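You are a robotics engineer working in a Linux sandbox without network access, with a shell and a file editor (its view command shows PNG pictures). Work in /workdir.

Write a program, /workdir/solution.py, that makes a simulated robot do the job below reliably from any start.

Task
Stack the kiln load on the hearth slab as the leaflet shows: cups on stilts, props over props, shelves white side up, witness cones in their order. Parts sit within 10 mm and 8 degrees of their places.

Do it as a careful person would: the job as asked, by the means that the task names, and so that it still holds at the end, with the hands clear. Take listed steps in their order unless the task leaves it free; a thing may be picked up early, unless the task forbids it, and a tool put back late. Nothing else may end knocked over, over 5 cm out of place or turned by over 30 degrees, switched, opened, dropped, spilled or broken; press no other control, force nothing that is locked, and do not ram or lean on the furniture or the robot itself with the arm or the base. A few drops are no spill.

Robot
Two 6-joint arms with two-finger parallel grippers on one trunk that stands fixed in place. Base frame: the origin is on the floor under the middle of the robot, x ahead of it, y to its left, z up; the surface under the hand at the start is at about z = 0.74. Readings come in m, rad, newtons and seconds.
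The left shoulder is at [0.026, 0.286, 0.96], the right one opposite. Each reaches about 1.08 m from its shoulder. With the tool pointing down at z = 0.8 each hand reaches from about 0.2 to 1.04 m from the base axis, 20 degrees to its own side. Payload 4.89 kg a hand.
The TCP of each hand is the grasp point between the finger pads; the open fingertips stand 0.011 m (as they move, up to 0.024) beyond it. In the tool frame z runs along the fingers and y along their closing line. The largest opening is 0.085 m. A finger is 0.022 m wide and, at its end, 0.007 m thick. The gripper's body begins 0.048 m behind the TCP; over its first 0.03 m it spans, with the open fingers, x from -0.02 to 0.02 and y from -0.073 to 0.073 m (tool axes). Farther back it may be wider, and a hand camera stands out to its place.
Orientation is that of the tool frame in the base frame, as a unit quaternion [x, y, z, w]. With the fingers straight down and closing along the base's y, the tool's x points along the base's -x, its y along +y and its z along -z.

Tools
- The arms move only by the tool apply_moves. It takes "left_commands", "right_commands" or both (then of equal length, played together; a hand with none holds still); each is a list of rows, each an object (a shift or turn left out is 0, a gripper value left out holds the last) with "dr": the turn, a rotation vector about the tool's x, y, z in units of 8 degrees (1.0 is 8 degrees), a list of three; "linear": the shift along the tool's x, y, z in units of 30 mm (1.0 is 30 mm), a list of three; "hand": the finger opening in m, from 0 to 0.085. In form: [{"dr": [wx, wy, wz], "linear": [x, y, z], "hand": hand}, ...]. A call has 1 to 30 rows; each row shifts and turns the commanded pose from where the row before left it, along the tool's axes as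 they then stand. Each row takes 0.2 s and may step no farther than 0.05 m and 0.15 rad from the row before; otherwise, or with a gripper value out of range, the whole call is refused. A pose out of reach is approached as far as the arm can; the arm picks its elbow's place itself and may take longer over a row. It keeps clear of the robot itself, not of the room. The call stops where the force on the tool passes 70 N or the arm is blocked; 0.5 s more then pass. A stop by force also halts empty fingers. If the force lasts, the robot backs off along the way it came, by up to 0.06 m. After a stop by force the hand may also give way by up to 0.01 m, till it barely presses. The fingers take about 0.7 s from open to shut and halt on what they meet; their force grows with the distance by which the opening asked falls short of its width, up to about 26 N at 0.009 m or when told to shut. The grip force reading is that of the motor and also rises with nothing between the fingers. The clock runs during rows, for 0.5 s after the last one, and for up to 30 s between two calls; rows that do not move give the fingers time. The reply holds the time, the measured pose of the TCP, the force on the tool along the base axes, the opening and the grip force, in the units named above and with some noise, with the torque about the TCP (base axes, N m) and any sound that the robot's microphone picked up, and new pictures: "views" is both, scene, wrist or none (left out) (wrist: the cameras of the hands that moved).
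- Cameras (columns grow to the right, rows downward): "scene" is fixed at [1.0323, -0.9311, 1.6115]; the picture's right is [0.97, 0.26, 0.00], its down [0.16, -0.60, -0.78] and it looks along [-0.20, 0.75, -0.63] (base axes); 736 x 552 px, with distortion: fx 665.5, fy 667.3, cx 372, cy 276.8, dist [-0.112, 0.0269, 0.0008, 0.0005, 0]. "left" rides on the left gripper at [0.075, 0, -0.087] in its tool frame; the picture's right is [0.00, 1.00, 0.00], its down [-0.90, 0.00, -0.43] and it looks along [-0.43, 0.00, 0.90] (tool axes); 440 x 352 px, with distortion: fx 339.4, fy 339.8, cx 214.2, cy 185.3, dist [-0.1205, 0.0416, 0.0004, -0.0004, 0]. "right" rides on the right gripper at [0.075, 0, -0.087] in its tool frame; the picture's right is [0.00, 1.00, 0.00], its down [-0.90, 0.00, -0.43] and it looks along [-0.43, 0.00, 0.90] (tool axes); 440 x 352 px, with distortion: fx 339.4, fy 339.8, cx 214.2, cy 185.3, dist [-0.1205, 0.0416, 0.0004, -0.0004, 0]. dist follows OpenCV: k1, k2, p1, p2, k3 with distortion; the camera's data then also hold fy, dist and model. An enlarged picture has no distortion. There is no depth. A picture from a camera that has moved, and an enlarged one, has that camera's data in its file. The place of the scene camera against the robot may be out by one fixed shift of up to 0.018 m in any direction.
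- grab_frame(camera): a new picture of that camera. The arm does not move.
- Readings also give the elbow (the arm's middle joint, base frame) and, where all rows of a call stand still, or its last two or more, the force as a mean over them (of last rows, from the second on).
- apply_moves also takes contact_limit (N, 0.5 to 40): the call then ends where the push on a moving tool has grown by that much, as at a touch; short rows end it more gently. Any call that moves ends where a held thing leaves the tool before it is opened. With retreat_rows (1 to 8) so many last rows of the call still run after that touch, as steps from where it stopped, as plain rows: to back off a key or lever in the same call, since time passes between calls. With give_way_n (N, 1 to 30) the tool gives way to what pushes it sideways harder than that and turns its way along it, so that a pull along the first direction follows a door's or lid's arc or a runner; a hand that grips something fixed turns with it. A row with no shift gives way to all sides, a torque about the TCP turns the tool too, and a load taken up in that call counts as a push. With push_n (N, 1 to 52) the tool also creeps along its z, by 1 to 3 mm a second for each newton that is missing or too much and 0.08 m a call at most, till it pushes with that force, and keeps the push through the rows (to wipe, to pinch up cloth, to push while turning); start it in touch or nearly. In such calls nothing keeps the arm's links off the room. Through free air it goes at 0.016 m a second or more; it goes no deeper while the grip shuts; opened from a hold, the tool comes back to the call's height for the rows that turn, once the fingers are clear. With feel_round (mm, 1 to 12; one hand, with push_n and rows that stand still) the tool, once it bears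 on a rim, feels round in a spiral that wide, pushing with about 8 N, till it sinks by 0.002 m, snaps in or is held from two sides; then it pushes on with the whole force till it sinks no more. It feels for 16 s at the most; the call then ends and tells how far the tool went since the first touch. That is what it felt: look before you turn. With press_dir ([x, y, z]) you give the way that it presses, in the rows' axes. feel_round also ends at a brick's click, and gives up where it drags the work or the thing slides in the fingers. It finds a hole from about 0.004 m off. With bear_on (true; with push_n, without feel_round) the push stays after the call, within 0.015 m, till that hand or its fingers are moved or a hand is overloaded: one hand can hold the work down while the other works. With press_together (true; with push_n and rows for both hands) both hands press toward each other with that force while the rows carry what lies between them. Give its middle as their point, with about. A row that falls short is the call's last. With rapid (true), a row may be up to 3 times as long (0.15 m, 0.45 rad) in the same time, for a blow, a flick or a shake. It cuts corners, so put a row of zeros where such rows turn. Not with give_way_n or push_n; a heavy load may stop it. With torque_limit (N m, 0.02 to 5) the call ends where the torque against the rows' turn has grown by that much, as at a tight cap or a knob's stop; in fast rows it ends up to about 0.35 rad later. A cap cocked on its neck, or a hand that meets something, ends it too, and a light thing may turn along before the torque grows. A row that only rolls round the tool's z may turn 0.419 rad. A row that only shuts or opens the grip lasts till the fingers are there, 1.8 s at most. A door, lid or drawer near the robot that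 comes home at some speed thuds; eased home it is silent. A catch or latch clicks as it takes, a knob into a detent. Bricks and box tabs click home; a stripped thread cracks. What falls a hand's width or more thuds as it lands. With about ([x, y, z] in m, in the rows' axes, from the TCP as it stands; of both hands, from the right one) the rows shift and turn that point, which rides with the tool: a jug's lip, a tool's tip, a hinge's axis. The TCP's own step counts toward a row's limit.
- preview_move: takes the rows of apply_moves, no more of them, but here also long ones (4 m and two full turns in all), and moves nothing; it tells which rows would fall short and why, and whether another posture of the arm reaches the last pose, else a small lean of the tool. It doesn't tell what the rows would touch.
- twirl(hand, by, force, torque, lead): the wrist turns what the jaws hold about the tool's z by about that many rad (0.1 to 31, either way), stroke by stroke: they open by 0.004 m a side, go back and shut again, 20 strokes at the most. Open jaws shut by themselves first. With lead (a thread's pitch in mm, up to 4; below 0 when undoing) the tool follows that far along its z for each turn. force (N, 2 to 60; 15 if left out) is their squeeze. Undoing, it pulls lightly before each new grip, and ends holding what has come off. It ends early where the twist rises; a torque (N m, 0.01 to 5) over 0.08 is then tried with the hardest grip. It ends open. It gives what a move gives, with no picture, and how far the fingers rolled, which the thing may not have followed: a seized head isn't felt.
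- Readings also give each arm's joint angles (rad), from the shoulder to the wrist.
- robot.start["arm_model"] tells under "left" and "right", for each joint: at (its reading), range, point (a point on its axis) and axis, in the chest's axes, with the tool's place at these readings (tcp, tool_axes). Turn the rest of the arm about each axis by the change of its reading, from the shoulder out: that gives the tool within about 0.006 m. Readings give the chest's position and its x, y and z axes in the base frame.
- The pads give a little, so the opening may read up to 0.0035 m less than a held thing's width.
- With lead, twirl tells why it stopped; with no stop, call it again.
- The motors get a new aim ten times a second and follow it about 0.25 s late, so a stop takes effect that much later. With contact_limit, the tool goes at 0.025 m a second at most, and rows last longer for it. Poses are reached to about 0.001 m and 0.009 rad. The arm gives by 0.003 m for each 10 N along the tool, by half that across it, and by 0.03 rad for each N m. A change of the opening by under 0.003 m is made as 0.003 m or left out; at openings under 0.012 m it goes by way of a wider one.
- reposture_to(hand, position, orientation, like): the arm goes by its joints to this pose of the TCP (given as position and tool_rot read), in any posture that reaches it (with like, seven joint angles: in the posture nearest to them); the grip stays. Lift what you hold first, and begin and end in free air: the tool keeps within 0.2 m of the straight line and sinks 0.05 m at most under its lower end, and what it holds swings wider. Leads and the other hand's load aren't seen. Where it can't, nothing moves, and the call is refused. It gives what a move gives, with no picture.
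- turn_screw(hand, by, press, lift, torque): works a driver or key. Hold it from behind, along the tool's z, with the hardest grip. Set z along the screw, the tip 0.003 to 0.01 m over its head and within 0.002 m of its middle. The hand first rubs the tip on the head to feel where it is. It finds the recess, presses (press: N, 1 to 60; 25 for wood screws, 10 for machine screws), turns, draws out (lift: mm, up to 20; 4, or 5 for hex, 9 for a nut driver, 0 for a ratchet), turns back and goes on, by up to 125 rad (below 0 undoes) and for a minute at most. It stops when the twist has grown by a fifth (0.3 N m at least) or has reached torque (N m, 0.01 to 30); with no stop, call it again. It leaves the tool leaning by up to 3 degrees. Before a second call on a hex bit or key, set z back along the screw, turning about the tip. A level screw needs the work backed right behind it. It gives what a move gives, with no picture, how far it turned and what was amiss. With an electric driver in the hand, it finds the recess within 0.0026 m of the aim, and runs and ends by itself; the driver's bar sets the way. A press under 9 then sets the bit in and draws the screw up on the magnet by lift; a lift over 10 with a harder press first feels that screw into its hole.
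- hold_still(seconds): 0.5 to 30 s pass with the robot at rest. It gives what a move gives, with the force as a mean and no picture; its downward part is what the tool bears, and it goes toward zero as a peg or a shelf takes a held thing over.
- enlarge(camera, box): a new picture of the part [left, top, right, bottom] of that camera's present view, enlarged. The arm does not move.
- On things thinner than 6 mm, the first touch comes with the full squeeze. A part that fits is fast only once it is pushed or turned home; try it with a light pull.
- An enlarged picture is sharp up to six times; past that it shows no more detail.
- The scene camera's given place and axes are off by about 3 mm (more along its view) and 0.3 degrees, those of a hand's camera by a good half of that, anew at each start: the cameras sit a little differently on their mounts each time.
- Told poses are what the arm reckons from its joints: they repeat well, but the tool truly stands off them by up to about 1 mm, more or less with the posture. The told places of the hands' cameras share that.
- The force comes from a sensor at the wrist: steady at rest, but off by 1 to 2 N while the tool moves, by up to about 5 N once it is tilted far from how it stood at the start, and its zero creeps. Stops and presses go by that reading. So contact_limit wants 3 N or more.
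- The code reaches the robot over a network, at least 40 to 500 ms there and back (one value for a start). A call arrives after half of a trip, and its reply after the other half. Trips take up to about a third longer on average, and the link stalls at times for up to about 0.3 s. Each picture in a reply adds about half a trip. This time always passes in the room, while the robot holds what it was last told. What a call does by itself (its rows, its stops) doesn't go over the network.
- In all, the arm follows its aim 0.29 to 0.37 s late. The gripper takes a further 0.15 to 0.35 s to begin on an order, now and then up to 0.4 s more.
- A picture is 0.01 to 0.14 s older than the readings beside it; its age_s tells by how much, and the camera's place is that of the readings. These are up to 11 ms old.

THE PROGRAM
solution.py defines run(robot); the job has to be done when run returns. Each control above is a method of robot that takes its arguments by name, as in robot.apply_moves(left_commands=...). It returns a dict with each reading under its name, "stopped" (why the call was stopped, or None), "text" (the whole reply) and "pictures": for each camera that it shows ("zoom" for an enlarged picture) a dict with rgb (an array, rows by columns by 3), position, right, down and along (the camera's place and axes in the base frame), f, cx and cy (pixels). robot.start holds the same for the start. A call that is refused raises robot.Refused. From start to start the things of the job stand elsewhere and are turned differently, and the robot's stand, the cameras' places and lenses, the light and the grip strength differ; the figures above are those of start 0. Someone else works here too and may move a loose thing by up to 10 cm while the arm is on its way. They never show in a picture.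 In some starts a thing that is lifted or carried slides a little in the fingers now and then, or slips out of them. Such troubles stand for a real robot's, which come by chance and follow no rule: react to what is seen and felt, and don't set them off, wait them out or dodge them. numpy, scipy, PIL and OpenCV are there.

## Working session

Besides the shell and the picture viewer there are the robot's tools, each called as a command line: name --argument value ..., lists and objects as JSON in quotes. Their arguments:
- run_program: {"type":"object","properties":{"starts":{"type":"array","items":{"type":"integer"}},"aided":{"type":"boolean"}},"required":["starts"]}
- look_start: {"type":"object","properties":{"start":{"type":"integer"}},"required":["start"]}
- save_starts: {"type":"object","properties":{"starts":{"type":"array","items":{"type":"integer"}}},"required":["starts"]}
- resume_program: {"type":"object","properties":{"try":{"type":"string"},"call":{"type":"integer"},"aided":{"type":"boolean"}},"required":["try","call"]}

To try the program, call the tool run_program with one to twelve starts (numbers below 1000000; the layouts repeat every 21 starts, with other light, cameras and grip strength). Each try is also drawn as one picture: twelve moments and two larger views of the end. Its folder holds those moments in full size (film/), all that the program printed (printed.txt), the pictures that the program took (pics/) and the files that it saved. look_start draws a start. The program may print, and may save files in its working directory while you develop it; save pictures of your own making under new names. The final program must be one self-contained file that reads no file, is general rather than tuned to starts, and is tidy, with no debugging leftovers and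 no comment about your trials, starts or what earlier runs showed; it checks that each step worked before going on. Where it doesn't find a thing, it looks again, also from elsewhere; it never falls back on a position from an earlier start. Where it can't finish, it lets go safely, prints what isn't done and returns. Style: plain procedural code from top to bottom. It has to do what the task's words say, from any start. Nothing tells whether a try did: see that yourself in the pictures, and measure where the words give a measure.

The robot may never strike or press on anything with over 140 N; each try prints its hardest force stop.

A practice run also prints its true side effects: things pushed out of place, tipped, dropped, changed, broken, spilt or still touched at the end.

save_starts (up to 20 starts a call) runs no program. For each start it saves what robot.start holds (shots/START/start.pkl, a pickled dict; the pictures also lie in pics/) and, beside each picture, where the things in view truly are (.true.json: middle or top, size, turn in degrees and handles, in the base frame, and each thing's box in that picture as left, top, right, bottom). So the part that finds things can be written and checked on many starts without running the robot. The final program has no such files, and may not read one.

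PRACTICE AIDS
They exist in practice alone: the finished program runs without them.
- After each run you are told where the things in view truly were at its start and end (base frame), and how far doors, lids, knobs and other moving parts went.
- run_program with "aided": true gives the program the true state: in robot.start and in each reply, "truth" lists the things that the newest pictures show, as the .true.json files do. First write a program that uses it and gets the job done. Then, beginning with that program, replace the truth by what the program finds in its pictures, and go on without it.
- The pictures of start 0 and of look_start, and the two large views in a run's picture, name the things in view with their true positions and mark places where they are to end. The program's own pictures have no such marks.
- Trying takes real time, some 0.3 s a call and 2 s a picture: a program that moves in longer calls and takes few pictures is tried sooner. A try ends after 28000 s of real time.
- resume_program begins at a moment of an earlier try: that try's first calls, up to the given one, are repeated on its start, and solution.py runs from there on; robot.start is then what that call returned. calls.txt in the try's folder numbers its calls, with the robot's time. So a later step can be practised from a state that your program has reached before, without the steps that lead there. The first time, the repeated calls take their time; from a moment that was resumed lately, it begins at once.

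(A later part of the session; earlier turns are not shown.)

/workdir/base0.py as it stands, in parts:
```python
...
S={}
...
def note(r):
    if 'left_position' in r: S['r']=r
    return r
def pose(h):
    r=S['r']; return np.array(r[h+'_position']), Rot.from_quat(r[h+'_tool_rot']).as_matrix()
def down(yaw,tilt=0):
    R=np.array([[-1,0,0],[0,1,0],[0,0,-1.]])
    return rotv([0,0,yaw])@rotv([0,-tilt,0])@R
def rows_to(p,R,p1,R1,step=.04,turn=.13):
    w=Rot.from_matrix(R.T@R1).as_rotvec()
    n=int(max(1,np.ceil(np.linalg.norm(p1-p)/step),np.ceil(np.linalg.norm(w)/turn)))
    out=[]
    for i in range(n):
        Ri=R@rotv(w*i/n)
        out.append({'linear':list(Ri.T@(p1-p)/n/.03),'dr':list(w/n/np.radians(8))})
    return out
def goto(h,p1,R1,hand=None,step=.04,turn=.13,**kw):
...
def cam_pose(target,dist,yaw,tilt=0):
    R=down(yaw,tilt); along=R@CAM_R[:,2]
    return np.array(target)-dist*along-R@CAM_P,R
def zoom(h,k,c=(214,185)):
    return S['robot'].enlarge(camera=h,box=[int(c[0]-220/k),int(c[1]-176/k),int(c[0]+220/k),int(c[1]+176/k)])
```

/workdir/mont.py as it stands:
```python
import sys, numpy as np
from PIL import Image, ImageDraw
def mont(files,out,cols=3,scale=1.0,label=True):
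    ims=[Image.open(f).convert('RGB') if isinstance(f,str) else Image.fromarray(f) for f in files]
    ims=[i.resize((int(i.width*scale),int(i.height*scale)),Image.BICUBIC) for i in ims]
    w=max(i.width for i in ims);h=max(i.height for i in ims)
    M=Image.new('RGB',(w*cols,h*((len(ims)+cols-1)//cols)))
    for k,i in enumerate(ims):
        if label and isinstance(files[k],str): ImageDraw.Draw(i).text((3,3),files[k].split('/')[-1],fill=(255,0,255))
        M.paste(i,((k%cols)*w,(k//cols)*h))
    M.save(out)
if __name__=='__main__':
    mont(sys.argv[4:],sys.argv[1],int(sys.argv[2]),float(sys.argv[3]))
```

View /workdir/tmp/m.png

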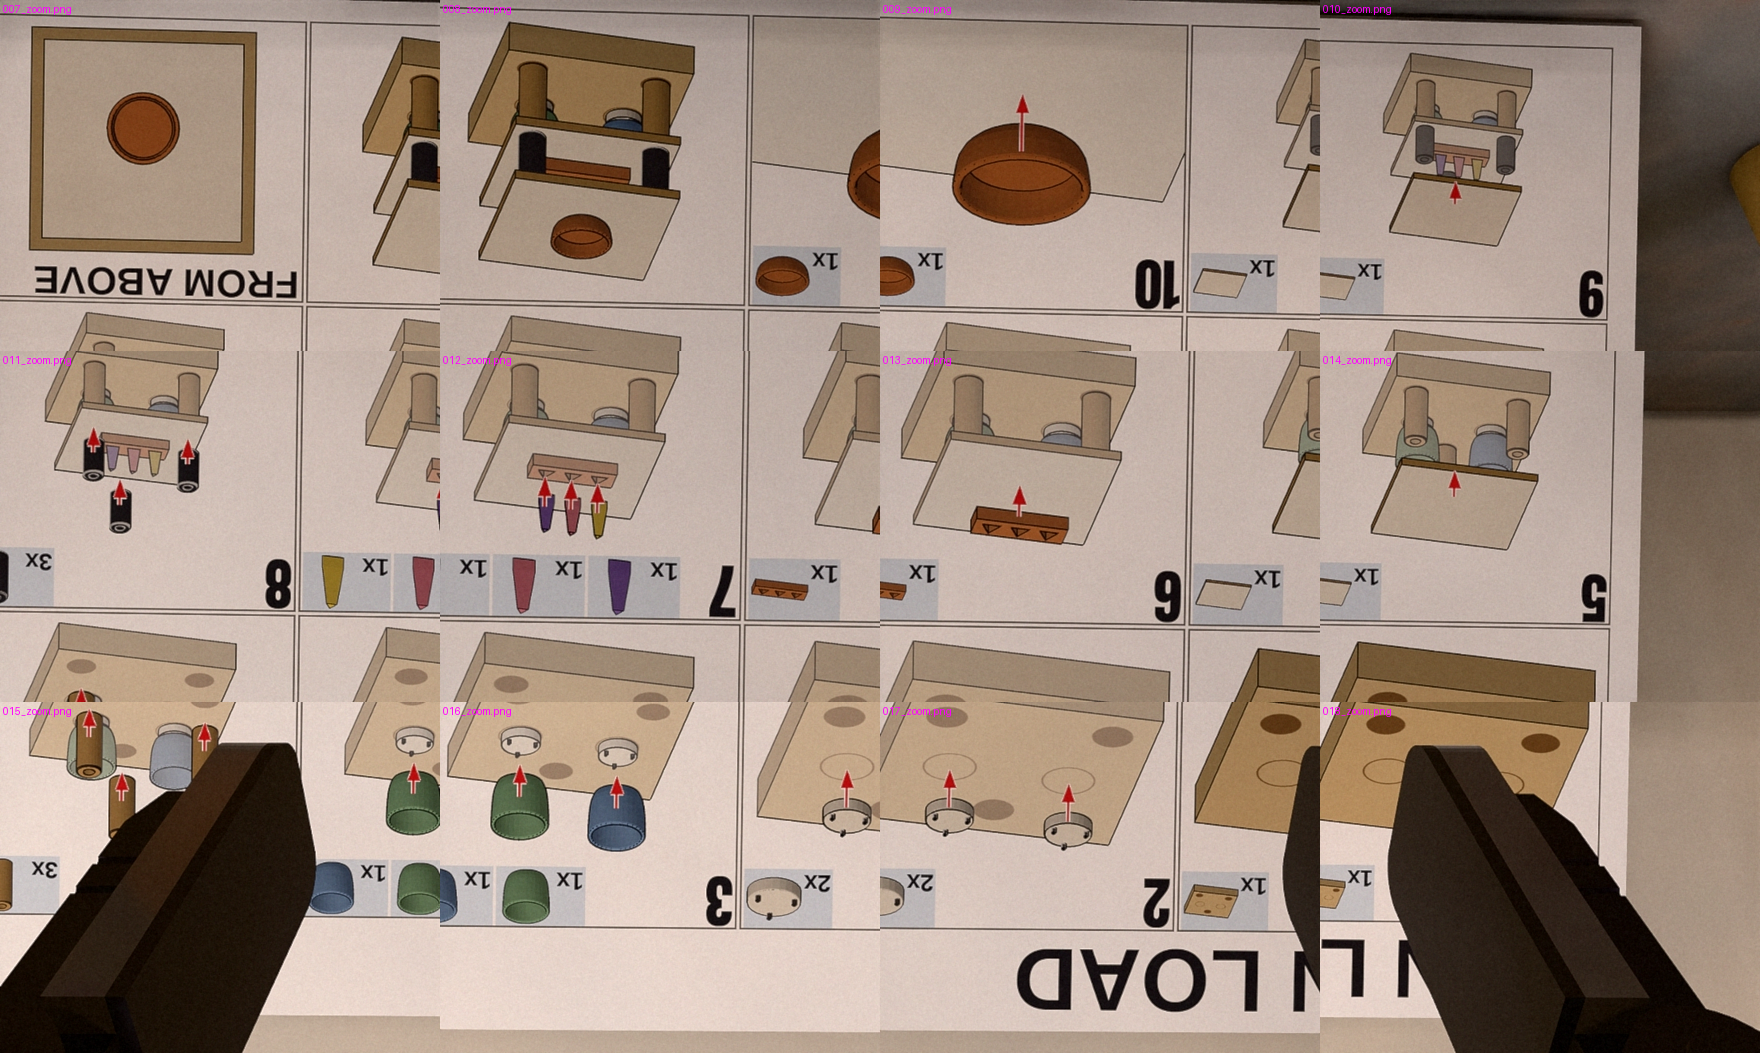

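```bash
cd /workdir; cat base0.py > solution.py; cat >> solution.py <<'EOF'
def run(robot):
    S['robot']=robot; note(robot.start)
    h='right'
    p,R=cam_pose([.93,.18,.90],.30,np.radians(45),np.radians(35))
    r=goto(h,p,R,views='wrist')
    for c in [(173,175),(272,180),(70,160),(173,165),(173,75),(42,70),(360,55),(270,70),(365,165),(173,265),(265,265)]:
        zoom(h,5.5,c)
    # parts
    for tgt,d,yaw,tilt,k in [([.572,-.092,.75],.17,0,-25,1.5),([.572,-.092,.75],.17,17,10,1.5),([.627,.126,.75],.17,0,-25,3),([.627,.126,.75],.17,0,25,3),
                           ([.744,-.095,.76],.2,0,-25,2.5),([.744,-.095,.76],.2,0,25,2.5),([.673,-.029,.77],.2,0,-25,3),([.673,-.029,.77],.2,0,25,3),
                           ([.832,-.219,.76],.17,0,-25,4),([.832,-.219,.76],.17,0,25,3),([.89,-.10,.76],.3,0,-15,3),([.89,-.10,.76],.3,0,15,3)]:
        p,R=cam_pose(tgt,d,np.radians(yaw),np.radians(tilt))
        q,_=pose(h)
        goto(h,[q[0],q[1],max(q[2],.93)],_)
        goto(h,[p[0],p[1],max(p[2],.93)],R)
        goto(h,p,R,views='wrist'); zoom(h,k)
EOF
```

```text
(no output)
```

run_program --starts '[0]'

```text
start 0: the program ran to its end; ended at 62 s after 60 calls; force stops 0; side effects: none; picture: runs/005_start0/film.png
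truly, at the start (base frame, m): hearth slab middle [0.806, 0.039, 0.755], turned -46.0 degrees; tall kiln prop middle [0.677, 0.266, 0.772], turned 133.0 degrees; short kiln prop middle [0.731, 0.203, 0.765], turned 157.0 degrees; tall kiln prop middle [0.745, 0.379, 0.772], turned 122.0 degrees; short kiln prop middle [0.671, 0.178, 0.765], turned 41.0 degrees; tall kiln prop middle [0.566, 0.27, 0.772], turned 167.0 degrees; short kiln prop middle [0.673, -0.029, 0.765], turned 67.0 degrees; kiln stilt middle [0.627, 0.126, 0.746], turned -160.0 degrees; chalky espresso cup middle [0.648, 0.346, 0.761], turned 104.0 degrees; kiln stilt middle [0.539, 0.092, 0.746], turned 114.0 degrees; chalky espresso cup middle [0.744, -0.095, 0.761], turned -66.0 degrees; kiln shelf middle [0.994, -0.11, 0.826], turned 135.0 degrees; kiln shelf middle [1.028, -0.144, 0.826], turned 135.0 degrees; cone holder middle [0.572, -0.092, 0.746], turned 107.0 degrees; witness cone middle [0.936, -0.315, 0.76], turned 172.0 degrees; witness cone middle [0.832, -0.219, 0.76], turned -96.0 degrees
truly, at the end (base frame, m): hearth slab middle [0.806, 0.039, 0.755], turned -46.0 degrees; tall kiln prop middle [0.677, 0.266, 0.772], turned 133.0 degrees; short kiln prop middle [0.731, 0.203, 0.765], turned 157.0 degrees; tall kiln prop middle [0.745, 0.379, 0.772], turned 122.0 degrees; short kiln prop middle [0.671, 0.178, 0.765], turned 41.0 degrees; tall kiln prop middle [0.566, 0.27, 0.772], turned 167.0 degrees; short kiln prop middle [0.673, -0.029, 0.765], turned 67.0 degrees; kiln stilt middle [0.627, 0.126, 0.746], turned -160.0 degrees; chalky espresso cup middle [0.648, 0.346, 0.761], turned 104.0 degrees; kiln stilt middle [0.539, 0.092, 0.746], turned 114.0 degrees; chalky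 espresso cup middle [0.744, -0.095, 0.761], turned -66.0 degrees; kiln shelf middle [0.994, -0.11, 0.826], turned 135.0 degrees; kiln shelf middle [1.028, -0.144, 0.826], turned 135.0 degrees; cone holder middle [0.572, -0.092, 0.746], turned 107.0 degrees; witness cone middle [0.936, -0.315, 0.76], turned 172.0 degrees; witness cone middle [0.832, -0.219, 0.76], turned -96.0 degrees
0.1] t 39.4
right at [ 0.7026 -0.0289  0.9299] err [ 0.0005 -0.0002 -0.0001] [ 0.0245  0.2238 -0.1119] q [0.325, 0.958, 0.0, 0.649, 1.192, 1.436, 0.293] F [1.3, -0.9, -0.2] t 40.7
right at [ 0.6241 -0.029   0.9308] err [0.0006 0.     0.0008] [ 0.0622 -0.1785 -0.2485] q [0.478, 0.442, 0.0, 1.761, 2.592, 1.765, 0.443] F [-0.2, 0.7, -0.9] t 42.8
right at [ 0.6232 -0.0295  0.8504] err [-0.0003 -0.0005  0.0002] [-0.0496 -0.2903 -0.2237] q [0.478, 0.569, 0.0, 1.819, 2.775, 1.765, 0.443] F [-0.9, 0.9, -0.9] t 44.1
right at [ 0.6224 -0.0286  0.9294] err [-0.0008  0.0009 -0.0006] [-0.1991  0.1124  0.1609] q [0.482, 0.443, 0.0, 1.763, 2.594, 1.772, 0.443] F [-1.7, 0.7, -0.9] t 45.5
right at [ 0.8384 -0.2009  0.93  ] err [-0.0235  0.0181  0.    ] [0.0623 5.3027 0.2487] q [0.098, 1.25, 0.0, 0.07, 0.977, 1.536, 0.087] F [1.5, -0.4, -0.5] t 48.1
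right at [ 0.8435 -0.2075  0.8922] err [-0.0184  0.0115  0.0728] [0.1741 3.6833 0.2733] q [0.089, 1.319, 0.0, 0.024, 0.972, 1.536, 0.077] F [1.2, -1.4, 0.1] t 49.2
right at [ 0.8425 -0.2077  0.9021] err [-0.001  -0.0002 -0.0279] [-0.0007  0.3379  0.0007] q [0.089, 1.309, 0.0, 0.019, 0.963, 1.536, 0.077] F [1.7, -0.8, -0.2] t 50.3
right at [ 0.8052 -0.2193  0.9308] err [-0.0005 -0.0003  0.0008] [ 0.     -0.0419  0.    ] q [0.103, 0.588, 0.0, 1.534, 2.555, 1.614, 0.093] F [-0.4, 0.5, -1.0] t 52.5
right at [ 0.8058 -0.2191  0.8209] err [ 0.0001 -0.0001 -0.0002] [ 0.0248 -0.1785  0.1118] q [0.103, 0.747, 0.0, 1.593, 2.772, 1.614, 0.093] F [-1.1, 1.2, -0.3] t 53.8
right at [ 0.8054 -0.2188  0.9296] err [-0.0004  0.0003 -0.0004] [0. 0. 0.] q [0.103, 0.59, 0.0, 1.532, 2.553, 1.614, 0.093] F [-0.4, 1.2, -1.6] t 55.3
right at [ 0.8691 -0.125   0.9477] err [-0.0164 -0.025  -0.0039] [-0.1138  8.5767 -0.015 ] q [0.188, 1.176, 0.0, 0.199, 1.267, 1.552, 0.187] F [0.5, -0.5, -0.2] t 57.2
right at [ 0.869  -0.1232  0.947 ] err [-0.0165 -0.0232 -0.0046] [-0.2275  8.119  -0.0299] q [0.19, 1.229, 0.0, 0.093, 1.201, 1.552, 0.19] F [0.8, -0.3, -0.7] t 58.3
right at [ 0.869  -0.1233  0.9473] err [ 0.     -0.0001  0.0003] [ 0.0069 -0.0002 -0.1144] q [0.19, 1.229, 0.0, 0.094, 1.203, 1.552, 0.19] F [0.7, -0.3, -0.1] t 59.4
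right at [ 0.7913 -0.1002  0.9301] err [ 0.001  -0.0002  0.0001] [ 0.2122 -0.4089 -0.1435] q [0.264, 0.689, 0.0, 1.271, 2.208, 1.634, 0.257] F [-0.4, 0.1, -0.8] t 61.0
right at [ 0.7893 -0.1     0.9243] err [-0.001   0.      0.0007] [ 0.326   0.0605 -0.1585] q [0.264, 0.688, 0.0, 1.292, 2.236, 1.634, 0.257] F [-0.6, 0.5, -0.6] t 61.9
```

```bash
cd /workdir; python3 mont.py tmp/m.png 4 1 $(ls runs/005_start0/pics/*zoom.png | head -11); python3 mont.py tmp/m2.png 4 1 $(ls runs/005_start0/pics/*zoom.png | tail -12); python3 -c "
from PIL import Image
Image.open('tmp/m.png').rotate(180).save('tmp/m.png')"
```

```text
(no output)
```

View /workdir/tmp/m.png

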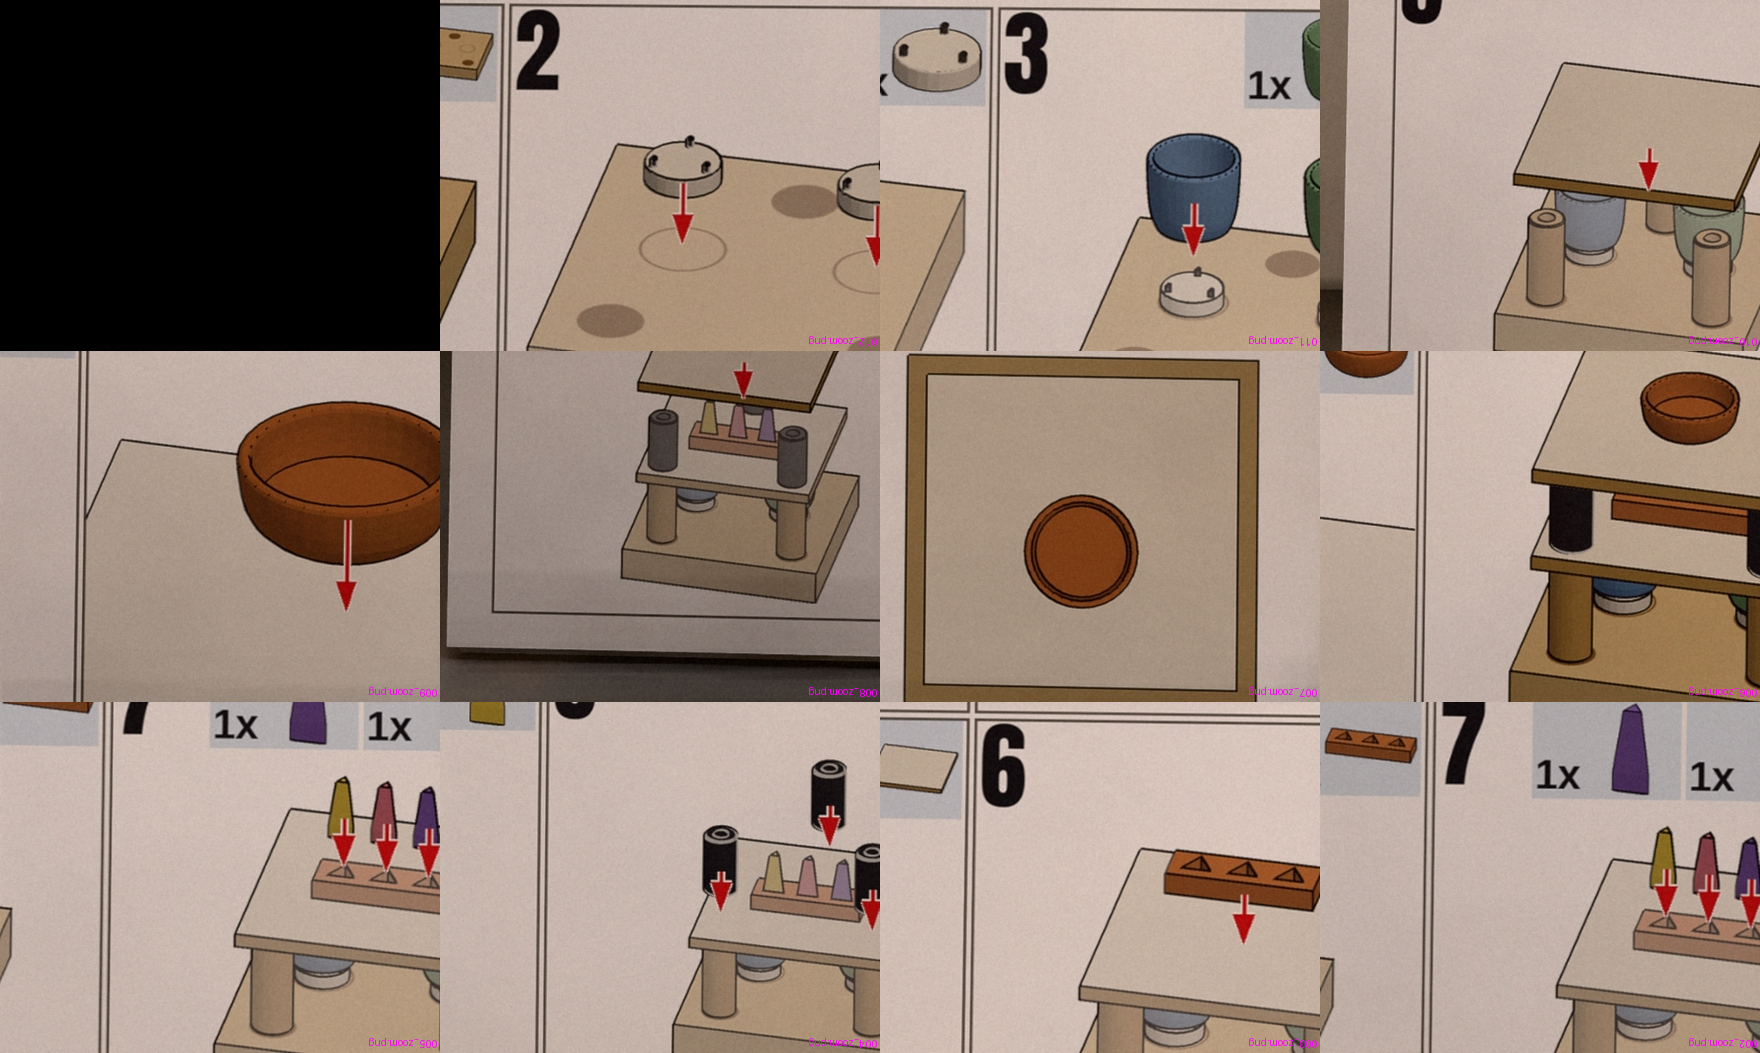

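View /workdir/tmp/m2.png

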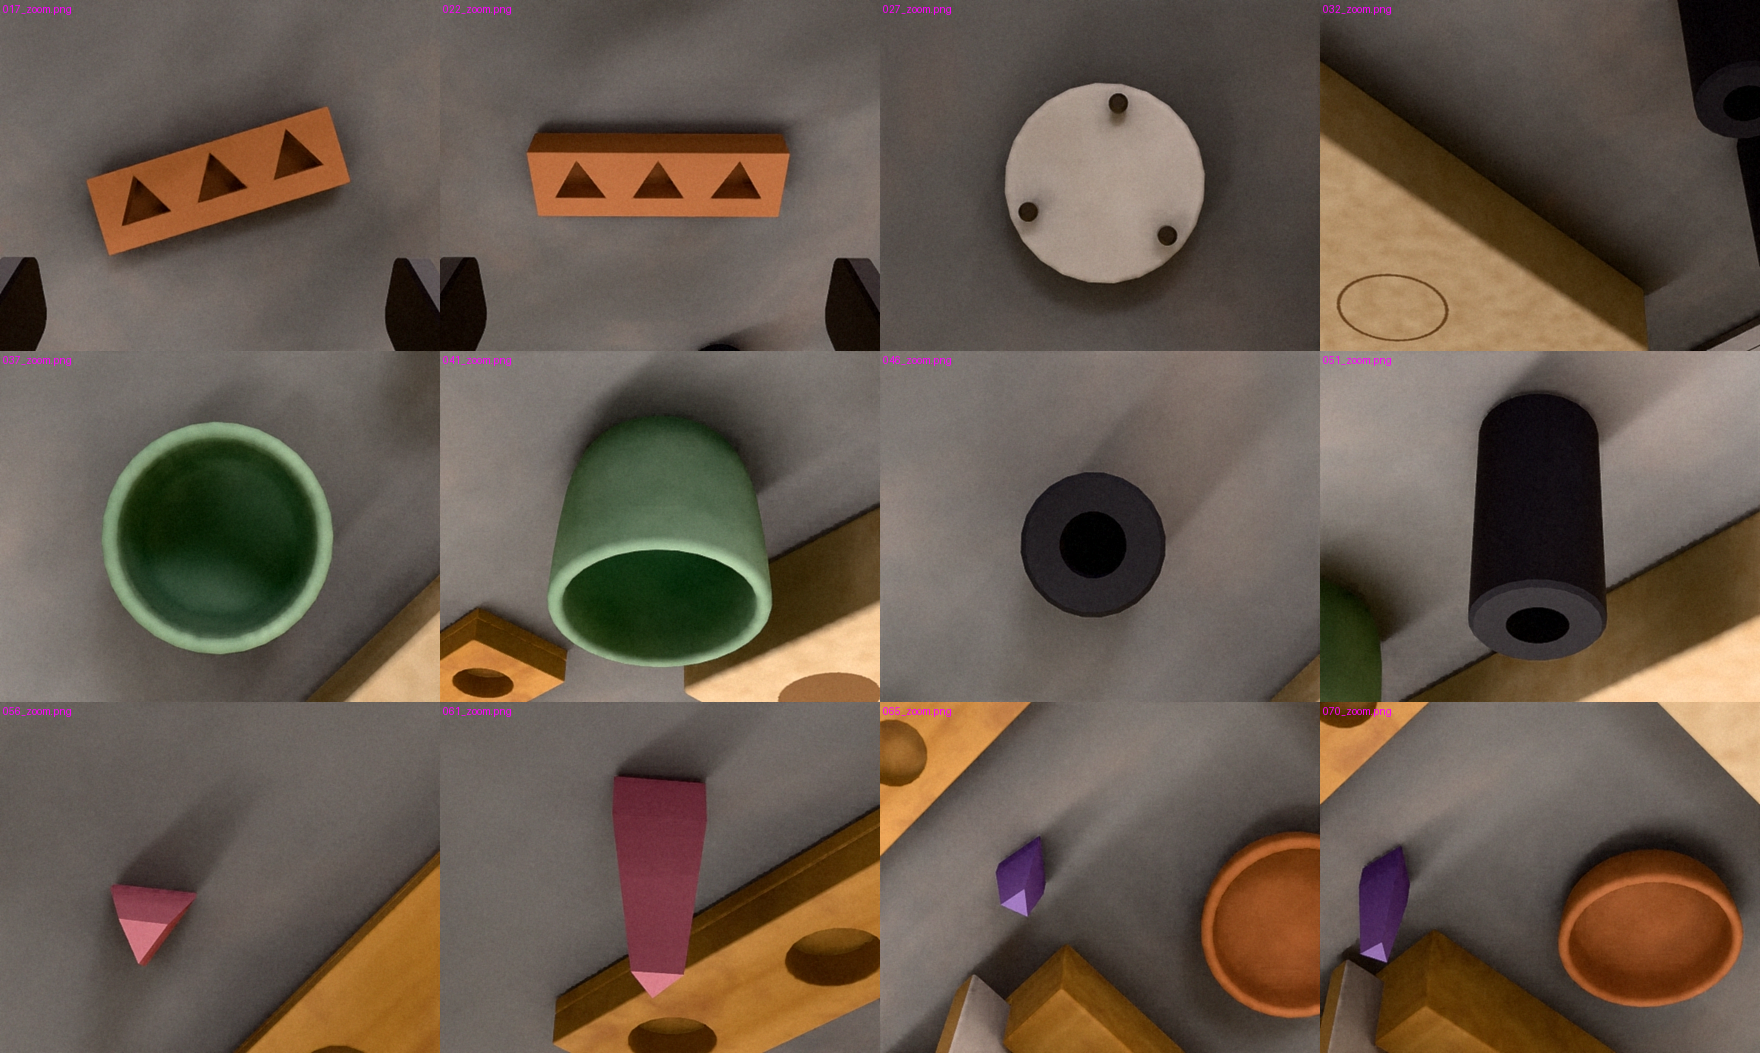

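```bash
cd /workdir; python3 -c "
from PIL import Image
a=Image.open('runs/004_start0/pics/012_zoom.png').rotate(180).crop((160,130,440,351)).resize((1400,1105),Image.BICUBIC); a.save('tmp/m.png')
"
```

```text
(no output)
```

View /workdir/tmp/m.png

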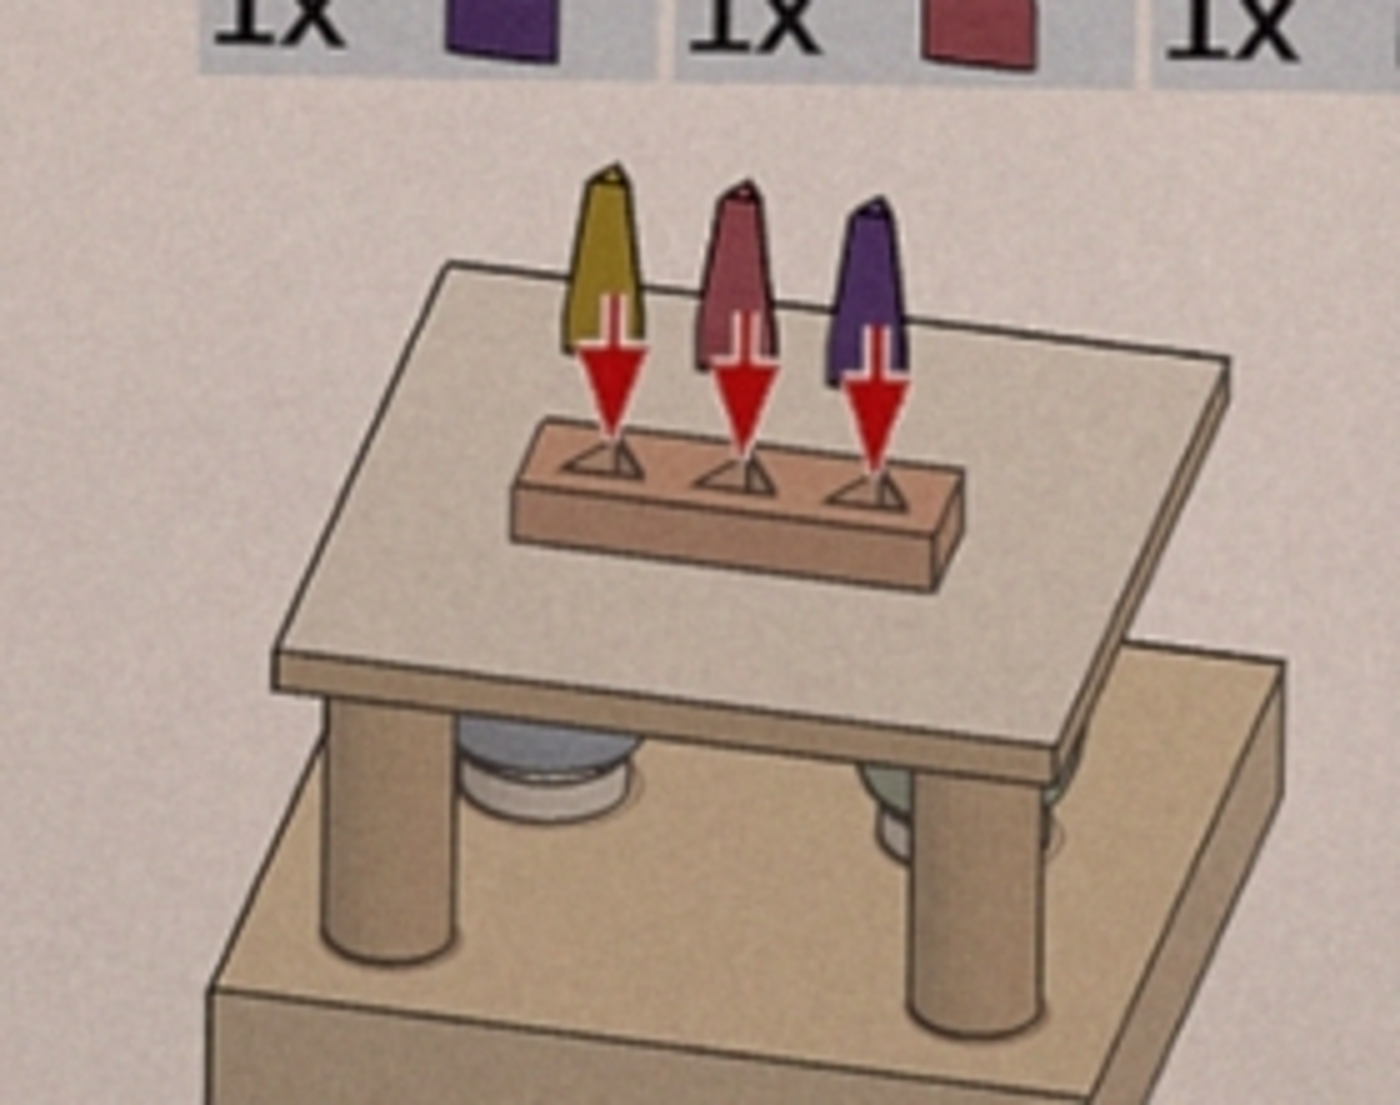

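```bash
cd /workdir; python3 -c "
from mont import mont
import pickle
mont([pickle.load(open(f'shots/{s}/start.pkl','rb'))['pictures']['scene']['rgb'] for s in range(12,21)],'tmp/m.png',3,.8)"
```

```text
(no output)
```

View /workdir/tmp/m.png

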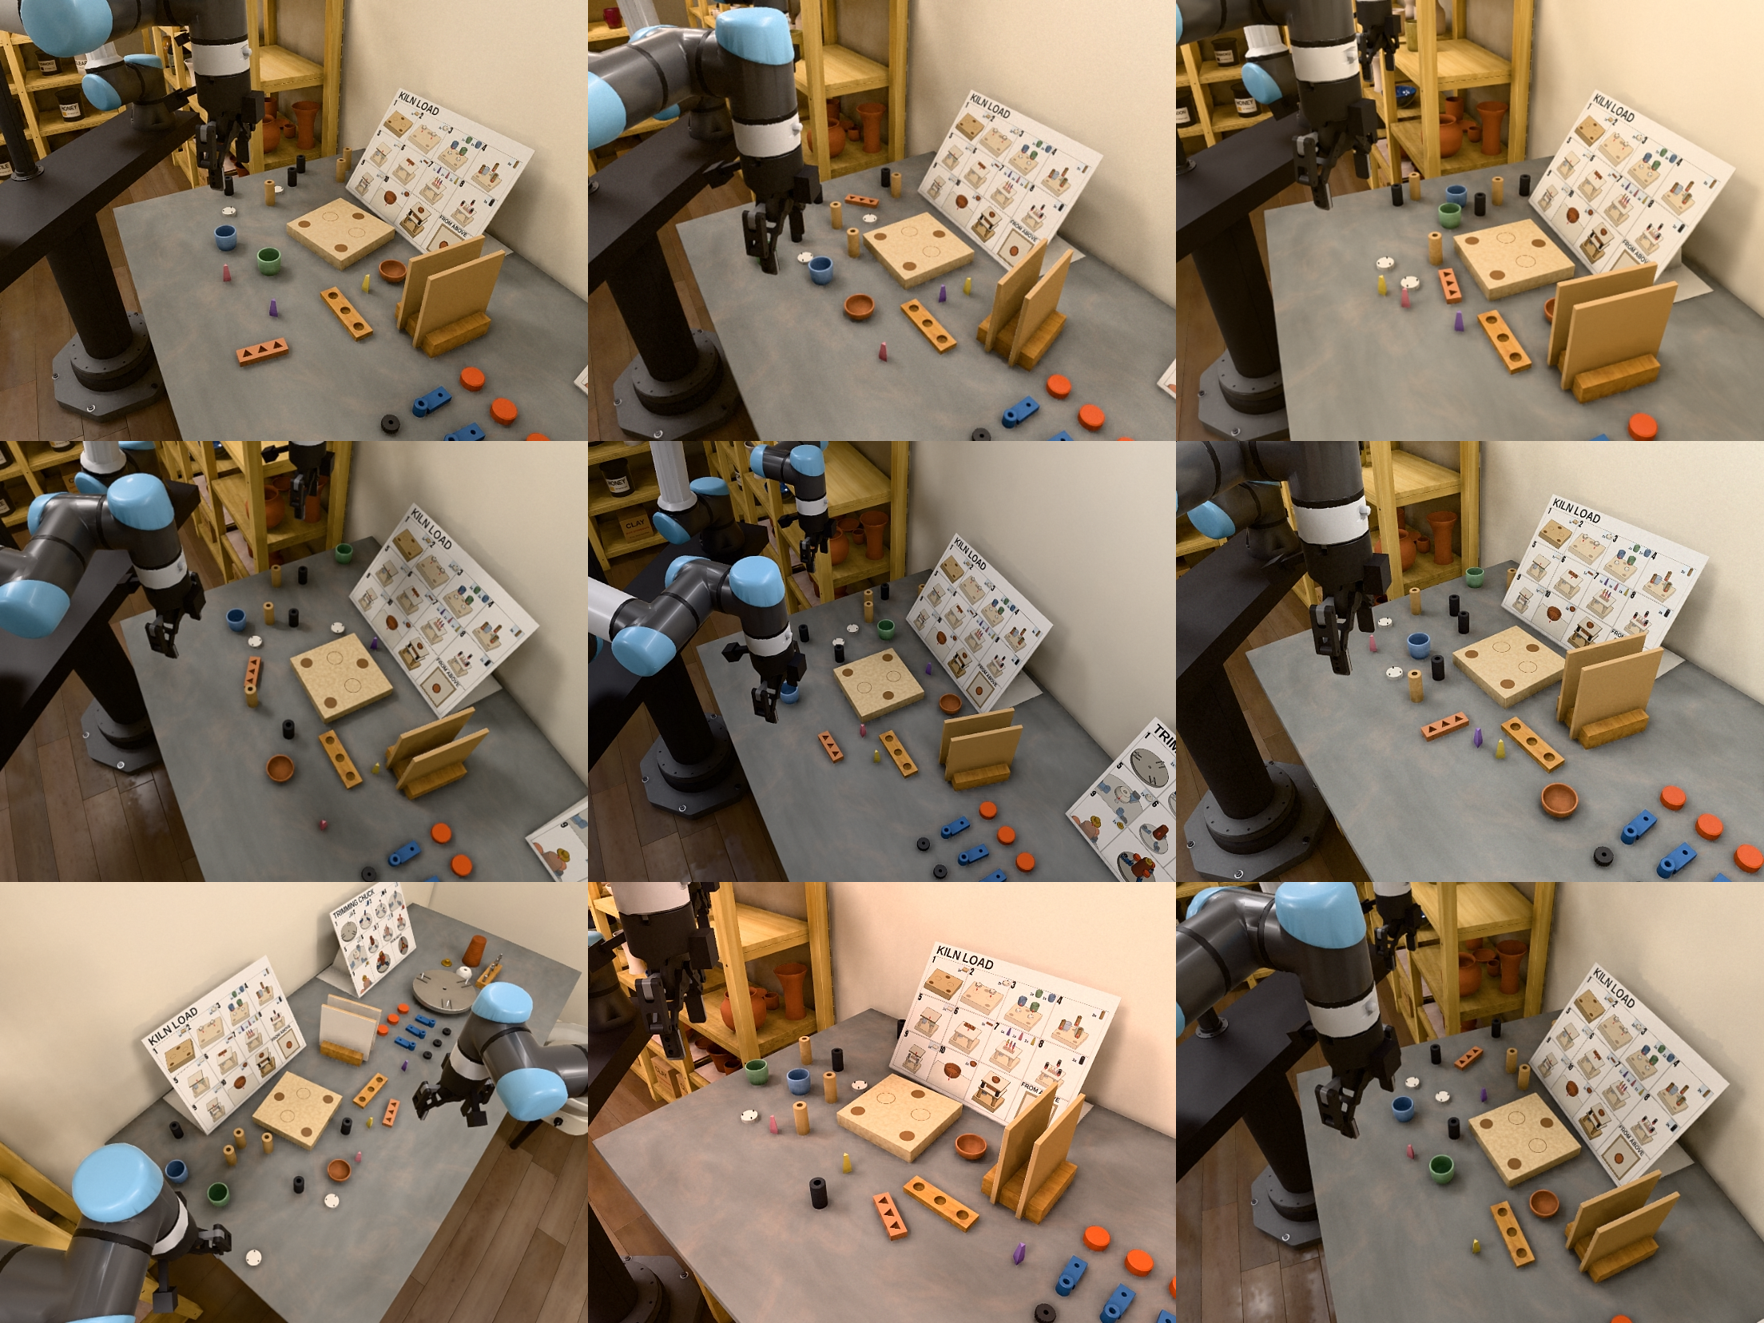

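```bash
cd /workdir; cat >> base0.py <<'EOF'
BASE=np.array([.06,-.42,.96]); UPPER,FORE,SIDE,WRIST,HAND=.425,.392,.134,.1,.242
LIMITS=np.array([[-2.96,2.96],[-1.65,1.95],[.2,2.8],[-1.1,4.7],[-2.9,2.9],[-3.,3.]])
def mirror(h,p,R):
    if h=='right': return p,R
    m=np.array([1,-1,1.])
    return p*m, R*m[:,None]*m
def ik(h,p,R,flip=False):
    p,R=mirror(h,np.asarray(p,float),np.asarray(R,float))
    z,x=R[...,2],R[...,0]
    w=p-HAND*z-BASE
    rho=np.hypot(w[...,0],w[...,1])
    q1=np.arctan2(w[...,1],w[...,0])-np.arcsin(np.clip(SIDE/rho,-1,1))
    c,s=np.cos(q1),np.sin(q1)
    zu,zv=c*z[...,0]+s*z[...,1],c*z[...,1]-s*z[...,0]
    xu,xv=c*x[...,0]+s*x[...,1],c*x[...,1]-s*x[...,0]
    sg=-1. if flip else 1.
    q5=sg*np.arccos(np.clip(zv,-1,1))
    phi=np.arctan2(-sg*zu,-sg*z[...,2])
    cp,sp=np.cos(phi),np.sin(phi)
    q6=np.arctan2(np.sin(q5)*xv+np.cos(q5)*(sp*xu+cp*x[...,2]),-(cp*xu-sp*x[...,2]))
    u,v=c*w[...,0]+s*w[...,1]-WRIST*cp,w[...,2]+WRIST*sp
    k=(u*u+v*v-UPPER**2-FORE**2)/(2*UPPER*FORE)
    q3=np.arccos(np.clip(k,-1,1))
    q2=np.arctan2(u,v)-np.arctan2(FORE*np.sin(q3),UPPER+FORE*np.cos(q3))
    q4=(q2+q3-phi+1.34)%(2*np.pi)-1.34
    q=np.stack([q1,q2,q3,q4,q5,q6],-1)
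    return q,((q>=LIMITS[:,0])&(q<=LIMITS[:,1])).all(-1)
def fk(h,q):
    q=np.asarray(q,float)
    def about(i,a): return Rot.from_rotvec(np.multiply.outer(a,np.eye(3)[i])).as_matrix()
    A=about(2,q[...,0]); B=A@about(1,q[...,1]); C=B@about(1,q[...,2]); D=C@about(1,-q[...,3])
    R=D@about(0,-q[...,4])@about(1,q[...,5])@np.array([[-1,0,0],[0,0,1],[0,1,0.]])
    elbow=BASE+UPPER*B[...,2]; w1=elbow+FORE*C[...,2]; w2=w1+SIDE*A[...,1]; w3=w2+WRIST*D[...,0]
    p,R=mirror(h,w3+HAND*R[...,2],R)
    return p,R
def joints(h): return np.delete(np.array(S['r'][h+'_joint angles']),2)
def play(h,P,R,hand=None,**kw):
    p,r=pose(h); rows=[]
    for p1,r1 in zip(P,R):
        rows+=rows_to(p,r,p1,r1,.049,.149); p,r=p1,r1
    if hand is not None: rows[0]['hand']=hand
    for i in range(0,len(rows),30):
        k=dict(kw)
        if i+30<len(rows): k.pop('views',None)
        r=note(S['robot'].apply_moves(**{h+'_commands':rows[i:i+30]},**k))
        if r['stopped']: print('stopped',r['stopped']); break
    return r
def jgo(h,p1,R1,flip=False,**kw):
    q1,ok=ik(h,p1,R1,flip); q0=joints(h)
    if not ok: print('UNREACHABLE',h,p1,q1); return None
    P,R=fk(h,np.linspace(q0,q1,40))
    L=np.linalg.norm(np.diff(P,axis=0),axis=1).max()*39; T=(Rot.from_matrix(R[:-1]).inv()*Rot.from_matrix(R[1:])).magnitude().max()*39
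    n=int(max(L/.045,T/.14))+1
    P,R=fk(h,np.linspace(q0,q1,n+1)[1:])
    r=play(h,P,R,**kw)
    p,R=pose(h)
    print(h,'at',p,'err',p-p1,np.degrees(Rot.from_matrix(R.T@R1).as_rotvec()),'q',r[h+'_joint angles'],'F',r[h+'_force'],'t',r['t'])
    return r
EOF
python3 - <<'EOF'
from base0 import *
import pickle
for s in (0,5):
    d=pickle.load(open(f'shots/{s}/start.pkl','rb')); note(d)
    for h in ('left','right'):
        p,R=pose(h); print(ik(h,p,R),joints(h)); print(fk(h,joints(h))[0],p)
for h in ('left','right'):
  for f in (0,1):
    q=np.array([.3,.4,1.2,2.,1.1*(1-2*f),.7]); print(ik(h,*fk(h,q),f))
EOF
cat base0.py > solution.py; cat >> solution.py <<'EOF'
def run(robot):
    S['robot']=robot; note(robot.start)
    h='right'
    jgo('left',[.5,.4,1.1],down(0))
    jgo(h,[.6,-.1,1.0],down(0))
    for i in range(4):
        r=note(robot.apply_moves(right_commands=[{}])); print('zero',r['right_position'],r['right_tool_rot'],r['t'])
    for d in [.0003,.0003,.0003,-.0003,-.0003,-.0003,.001,-.001,.003,-.003]:
        r=note(robot.apply_moves(right_commands=[{'linear':[0,d/.03,0]}])); print('step',d,r['right_position'],r['right_tool_rot'],r['t'])
    for d in [.0003,.0003,.0003,-.0003,-.0003,-.0003,.001,-.001,.003,-.003]:
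        r=note(robot.apply_moves(right_commands=[{'linear':[d/.03,0,0]},{},{}])); print('stepx',d,r['right_position'],r['right_tool_rot'],r['t'])
    p,R=cam_pose([.6,-.1,1.08],.36,np.radians(-90),np.radians(55))
    jgo('left',p,R,views='wrist')
    goto(h,[.6,-.1,1.0],down(0))
    robot.grab_frame(camera='left')
    jgo(h,[.6,-.1,1.0],down(np.pi/2))
    for w in (.085,.05,.026,0.01):
        r=note(robot.apply_moves(right_commands=[{'hand':w}],views='wrist')); print(w,r['right_opening'],r['right_grip_force'],r['t'],r['right_position'],r['right_tool_rot'])
        robot.grab_frame(camera='left')
EOF
```

```text
(array([ 0.2492, -0.1346,  1.9563,  1.8202,  1.5684,  0.2492]), np.True_) [ 0.25  -0.134  1.957  1.82   1.569  0.25 ]
[0.4357 0.1853 1.0411] [0.4361 0.1854 1.0417]
(array([0.1349, 0.1621, 1.6607, 1.8228, 1.5708, 0.1349]), np.True_) [0.134 0.162 1.66  1.822 1.571 0.134]
[ 0.5854 -0.214   1.04  ] [ 0.5852 -0.2135  1.0397]
(array([0.1228, 0.3928, 1.4079, 1.8007, 1.5708, 0.1228]), np.True_) [0.122 0.393 1.407 1.799 1.571 0.122]
[0.6832 0.2086 1.0214] [0.6831 0.2081 1.0213]
(array([0.2111, 0.0804, 1.7829, 1.8613, 1.5704, 0.2111]), np.True_) [0.211 0.08  1.784 1.862 1.571 0.211]
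[ 0.5294 -0.1825  1.0281] [ 0.5296 -0.1822  1.0284]
(array([0.3, 0.4, 1.2, 2. , 1.1, 0.7]), np.True_)
(array([ 0.3,  0.4,  1.2,  2. , -1.1,  0.7]), np.True_)
(array([0.3, 0.4, 1.2, 2. , 1.1, 0.7]), np.True_)
(array([ 0.3,  0.4,  1.2,  2. , -1.1,  0.7]), np.True_)
```

run_program --starts '[0]'

```text
start 0: the program ran to its end; ended at 42 s after 38 calls; force stops 0; side effects: none; picture: runs/006_start0/film.png
truly, at the start (base frame, m): hearth slab middle [0.806, 0.039, 0.755], turned -46.0 degrees; tall kiln prop middle [0.677, 0.266, 0.772], turned 133.0 degrees; short kiln prop middle [0.731, 0.203, 0.765], turned 157.0 degrees; tall kiln prop middle [0.745, 0.379, 0.772], turned 122.0 degrees; short kiln prop middle [0.671, 0.178, 0.765], turned 41.0 degrees; tall kiln prop middle [0.566, 0.27, 0.772], turned 167.0 degrees; short kiln prop middle [0.673, -0.029, 0.765], turned 67.0 degrees; kiln stilt middle [0.627, 0.126, 0.746], turned -160.0 degrees; chalky espresso cup middle [0.648, 0.346, 0.761], turned 104.0 degrees; kiln stilt middle [0.539, 0.092, 0.746], turned 114.0 degrees; chalky espresso cup middle [0.744, -0.095, 0.761], turned -66.0 degrees; kiln shelf middle [0.994, -0.11, 0.826], turned 135.0 degrees; kiln shelf middle [1.028, -0.144, 0.826], turned 135.0 degrees; cone holder middle [0.572, -0.092, 0.746], turned 107.0 degrees; witness cone middle [0.936, -0.315, 0.76], turned 172.0 degrees; witness cone middle [0.832, -0.219, 0.76], turned -96.0 degrees
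truly, at the end (base frame, m): hearth slab middle [0.806, 0.039, 0.755], turned -46.0 degrees; tall kiln prop middle [0.677, 0.266, 0.772], turned 133.0 degrees; short kiln prop middle [0.731, 0.203, 0.765], turned 157.0 degrees; tall kiln prop middle [0.745, 0.379, 0.772], turned 122.0 degrees; short kiln prop middle [0.671, 0.178, 0.765], turned 41.0 degrees; tall kiln prop middle [0.566, 0.27, 0.772], turned 167.0 degrees; short kiln prop middle [0.673, -0.029, 0.765], turned 67.0 degrees; kiln stilt middle [0.627, 0.126, 0.746], turned -160.0 degrees; chalky espresso cup middle [0.648, 0.346, 0.761], turned 104.0 degrees; kiln stilt middle [0.539, 0.092, 0.746], turned 114.0 degrees; chalky espresso cup middle [0.744, -0.095, 0.761], turned -66.0 degrees; kiln shelf middle [0.994, -0.11, 0.826], turned 135.0 degrees; kiln shelf middle [1.028, -0.144, 0.826], turned 135.0 degrees; cone holder middle [0.572, -0.092, 0.746], turned 107.0 degrees; witness cone middle [0.936, -0.315, 0.76], turned 172.0 degrees; witness cone middle [0.832, -0.219, 0.76], turned -96.0 degrees
0.    ] [-0.2292 -0.1146  0.    ] q [0.321, 0.337, 0.0, 1.541, 1.876, 1.574, 0.321] F [0.3, 0.1, -0.3] t 3.4
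zero [0.6, -0.0992, 0.9999] [0.0, 1.0, 0.0, 0.0] 4.3
zero [0.6, -0.0992, 0.9999] [0.0, 1.0, 0.0, 0.0] 5.3
zero [0.6, -0.0992, 0.9999] [0.0, 1.0, 0.0, 0.0] 6.3
zero [0.6, -0.0992, 0.9999] [0.0, 1.0, 0.0, 0.0] 7.2
step 0.0003 [0.6, -0.0992, 0.9999] [0.0, 1.0, 0.0, 0.0] 8.1
step 0.0003 [0.6, -0.0992, 0.9999] [0.0, 1.0, 0.0, 0.0] 9.1
step 0.0003 [0.6, -0.0992, 0.9999] [0.0, 1.0, 0.0, 0.0] 10.0
step -0.0003 [0.6, -0.0992, 0.9999] [0.0, 1.0, 0.0, 0.0] 10.9
step -0.0003 [0.6, -0.0992, 0.9999] [0.0, 1.0, 0.0, 0.0] 11.8
step -0.0003 [0.6, -0.0992, 0.9999] [0.0, 1.0, 0.0, 0.0] 12.7
step 0.001 [0.5996, -0.0982, 0.9999] [0.0, 1.0, 0.0, 0.0] 13.6
step -0.001 [0.5997, -0.0992, 1.0002] [0.0, 1.0, 0.0, 0.0] 14.6
step 0.003 [0.6, -0.0963, 0.9997] [0.0, 1.0, 0.0, 0.0] 15.5
step -0.003 [0.5998, -0.0992, 1.0002] [0.0, 1.0, 0.0, 0.0] 16.4
stepx 0.0003 [0.5999, -0.0992, 1.0] [0.0, 1.0, 0.0, 0.0] 17.7
stepx 0.0003 [0.5999, -0.0992, 1.0001] [0.0, 1.0, 0.0, 0.0] 19.1
stepx 0.0003 [0.599, -0.0994, 1.0] [0.0, 1.0, 0.0, 0.0] 20.4
stepx -0.0003 [0.599, -0.0995, 1.0] [0.0, 1.0, 0.0, 0.0] 21.7
stepx -0.0003 [0.5997, -0.0992, 0.9998] [0.0, 1.0, 0.0, 0.0] 23.0
stepx -0.0003 [0.5996, -0.0992, 0.9998] [0.0, 1.0, 0.0, 0.0] 24.3
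stepx 0.001 [0.5988, -0.0996, 1.0001] [0.0, 1.0, 0.0, 0.0] 25.6
stepx -0.001 [0.5997, -0.0991, 0.9998] [0.0, 1.0, 0.0, 0.0] 26.9
stepx 0.003 [0.5969, -0.099, 0.9999] [0.0, 1.0, 0.0, 0.0] 28.3
stepx -0.003 [0.5995, -0.0994, 0.9999] [0.0, 1.0, 0.0, 0.0] 29.6
stopped stopped in row 4 (left hand): the arm was blocked (forearm on something outside); the commanded pose is now the measured one
left at [0.469  0.1993 1.0649] err [-0.131   0.0586 -0.0863] [ 30.0341 -40.843   71.6518] q [0.127, -0.117, 0.0, 1.883, 1.763, 1.433, -0.122] F [-0.4, 0.1, 0.0] t 31.8
right at [ 0.5995 -0.1004  1.0009] err [-0.0005 -0.0004  0.0009] [0. 0. 0.] q [0.319, 0.333, 0.0, 1.545, 1.878, 1.571, 0.319] F [0.2, 0.2, -0.2] t 32.7
right at [ 0.6005 -0.0999  0.9998] err [ 0.0005  0.0001 -0.0002] [0.081  0.081  0.1621] q [0.319, 0.337, 0.0, 1.543, 1.878, 1.569, -1.253] F [0.0, 0.1, 0.0] t 35.9
0.085 0.0853 0.1 36.8 [0.6005, -0.0999, 0.9998] [0.707, -0.707, -0.001, 0.0]
0.05 0.0505 0.1 38.5 [0.6005, -0.0999, 0.9998] [0.707, -0.707, -0.001, 0.0]
0.026 0.026 0.0 40.0 [0.6005, -0.0999, 0.9998] [0.707, -0.707, -0.001, 0.0]
0.01 0.0099 0.0 41.5 [0.6005, -0.0999, 0.9998] [0.707, -0.707, -0.001, 0.0]
```

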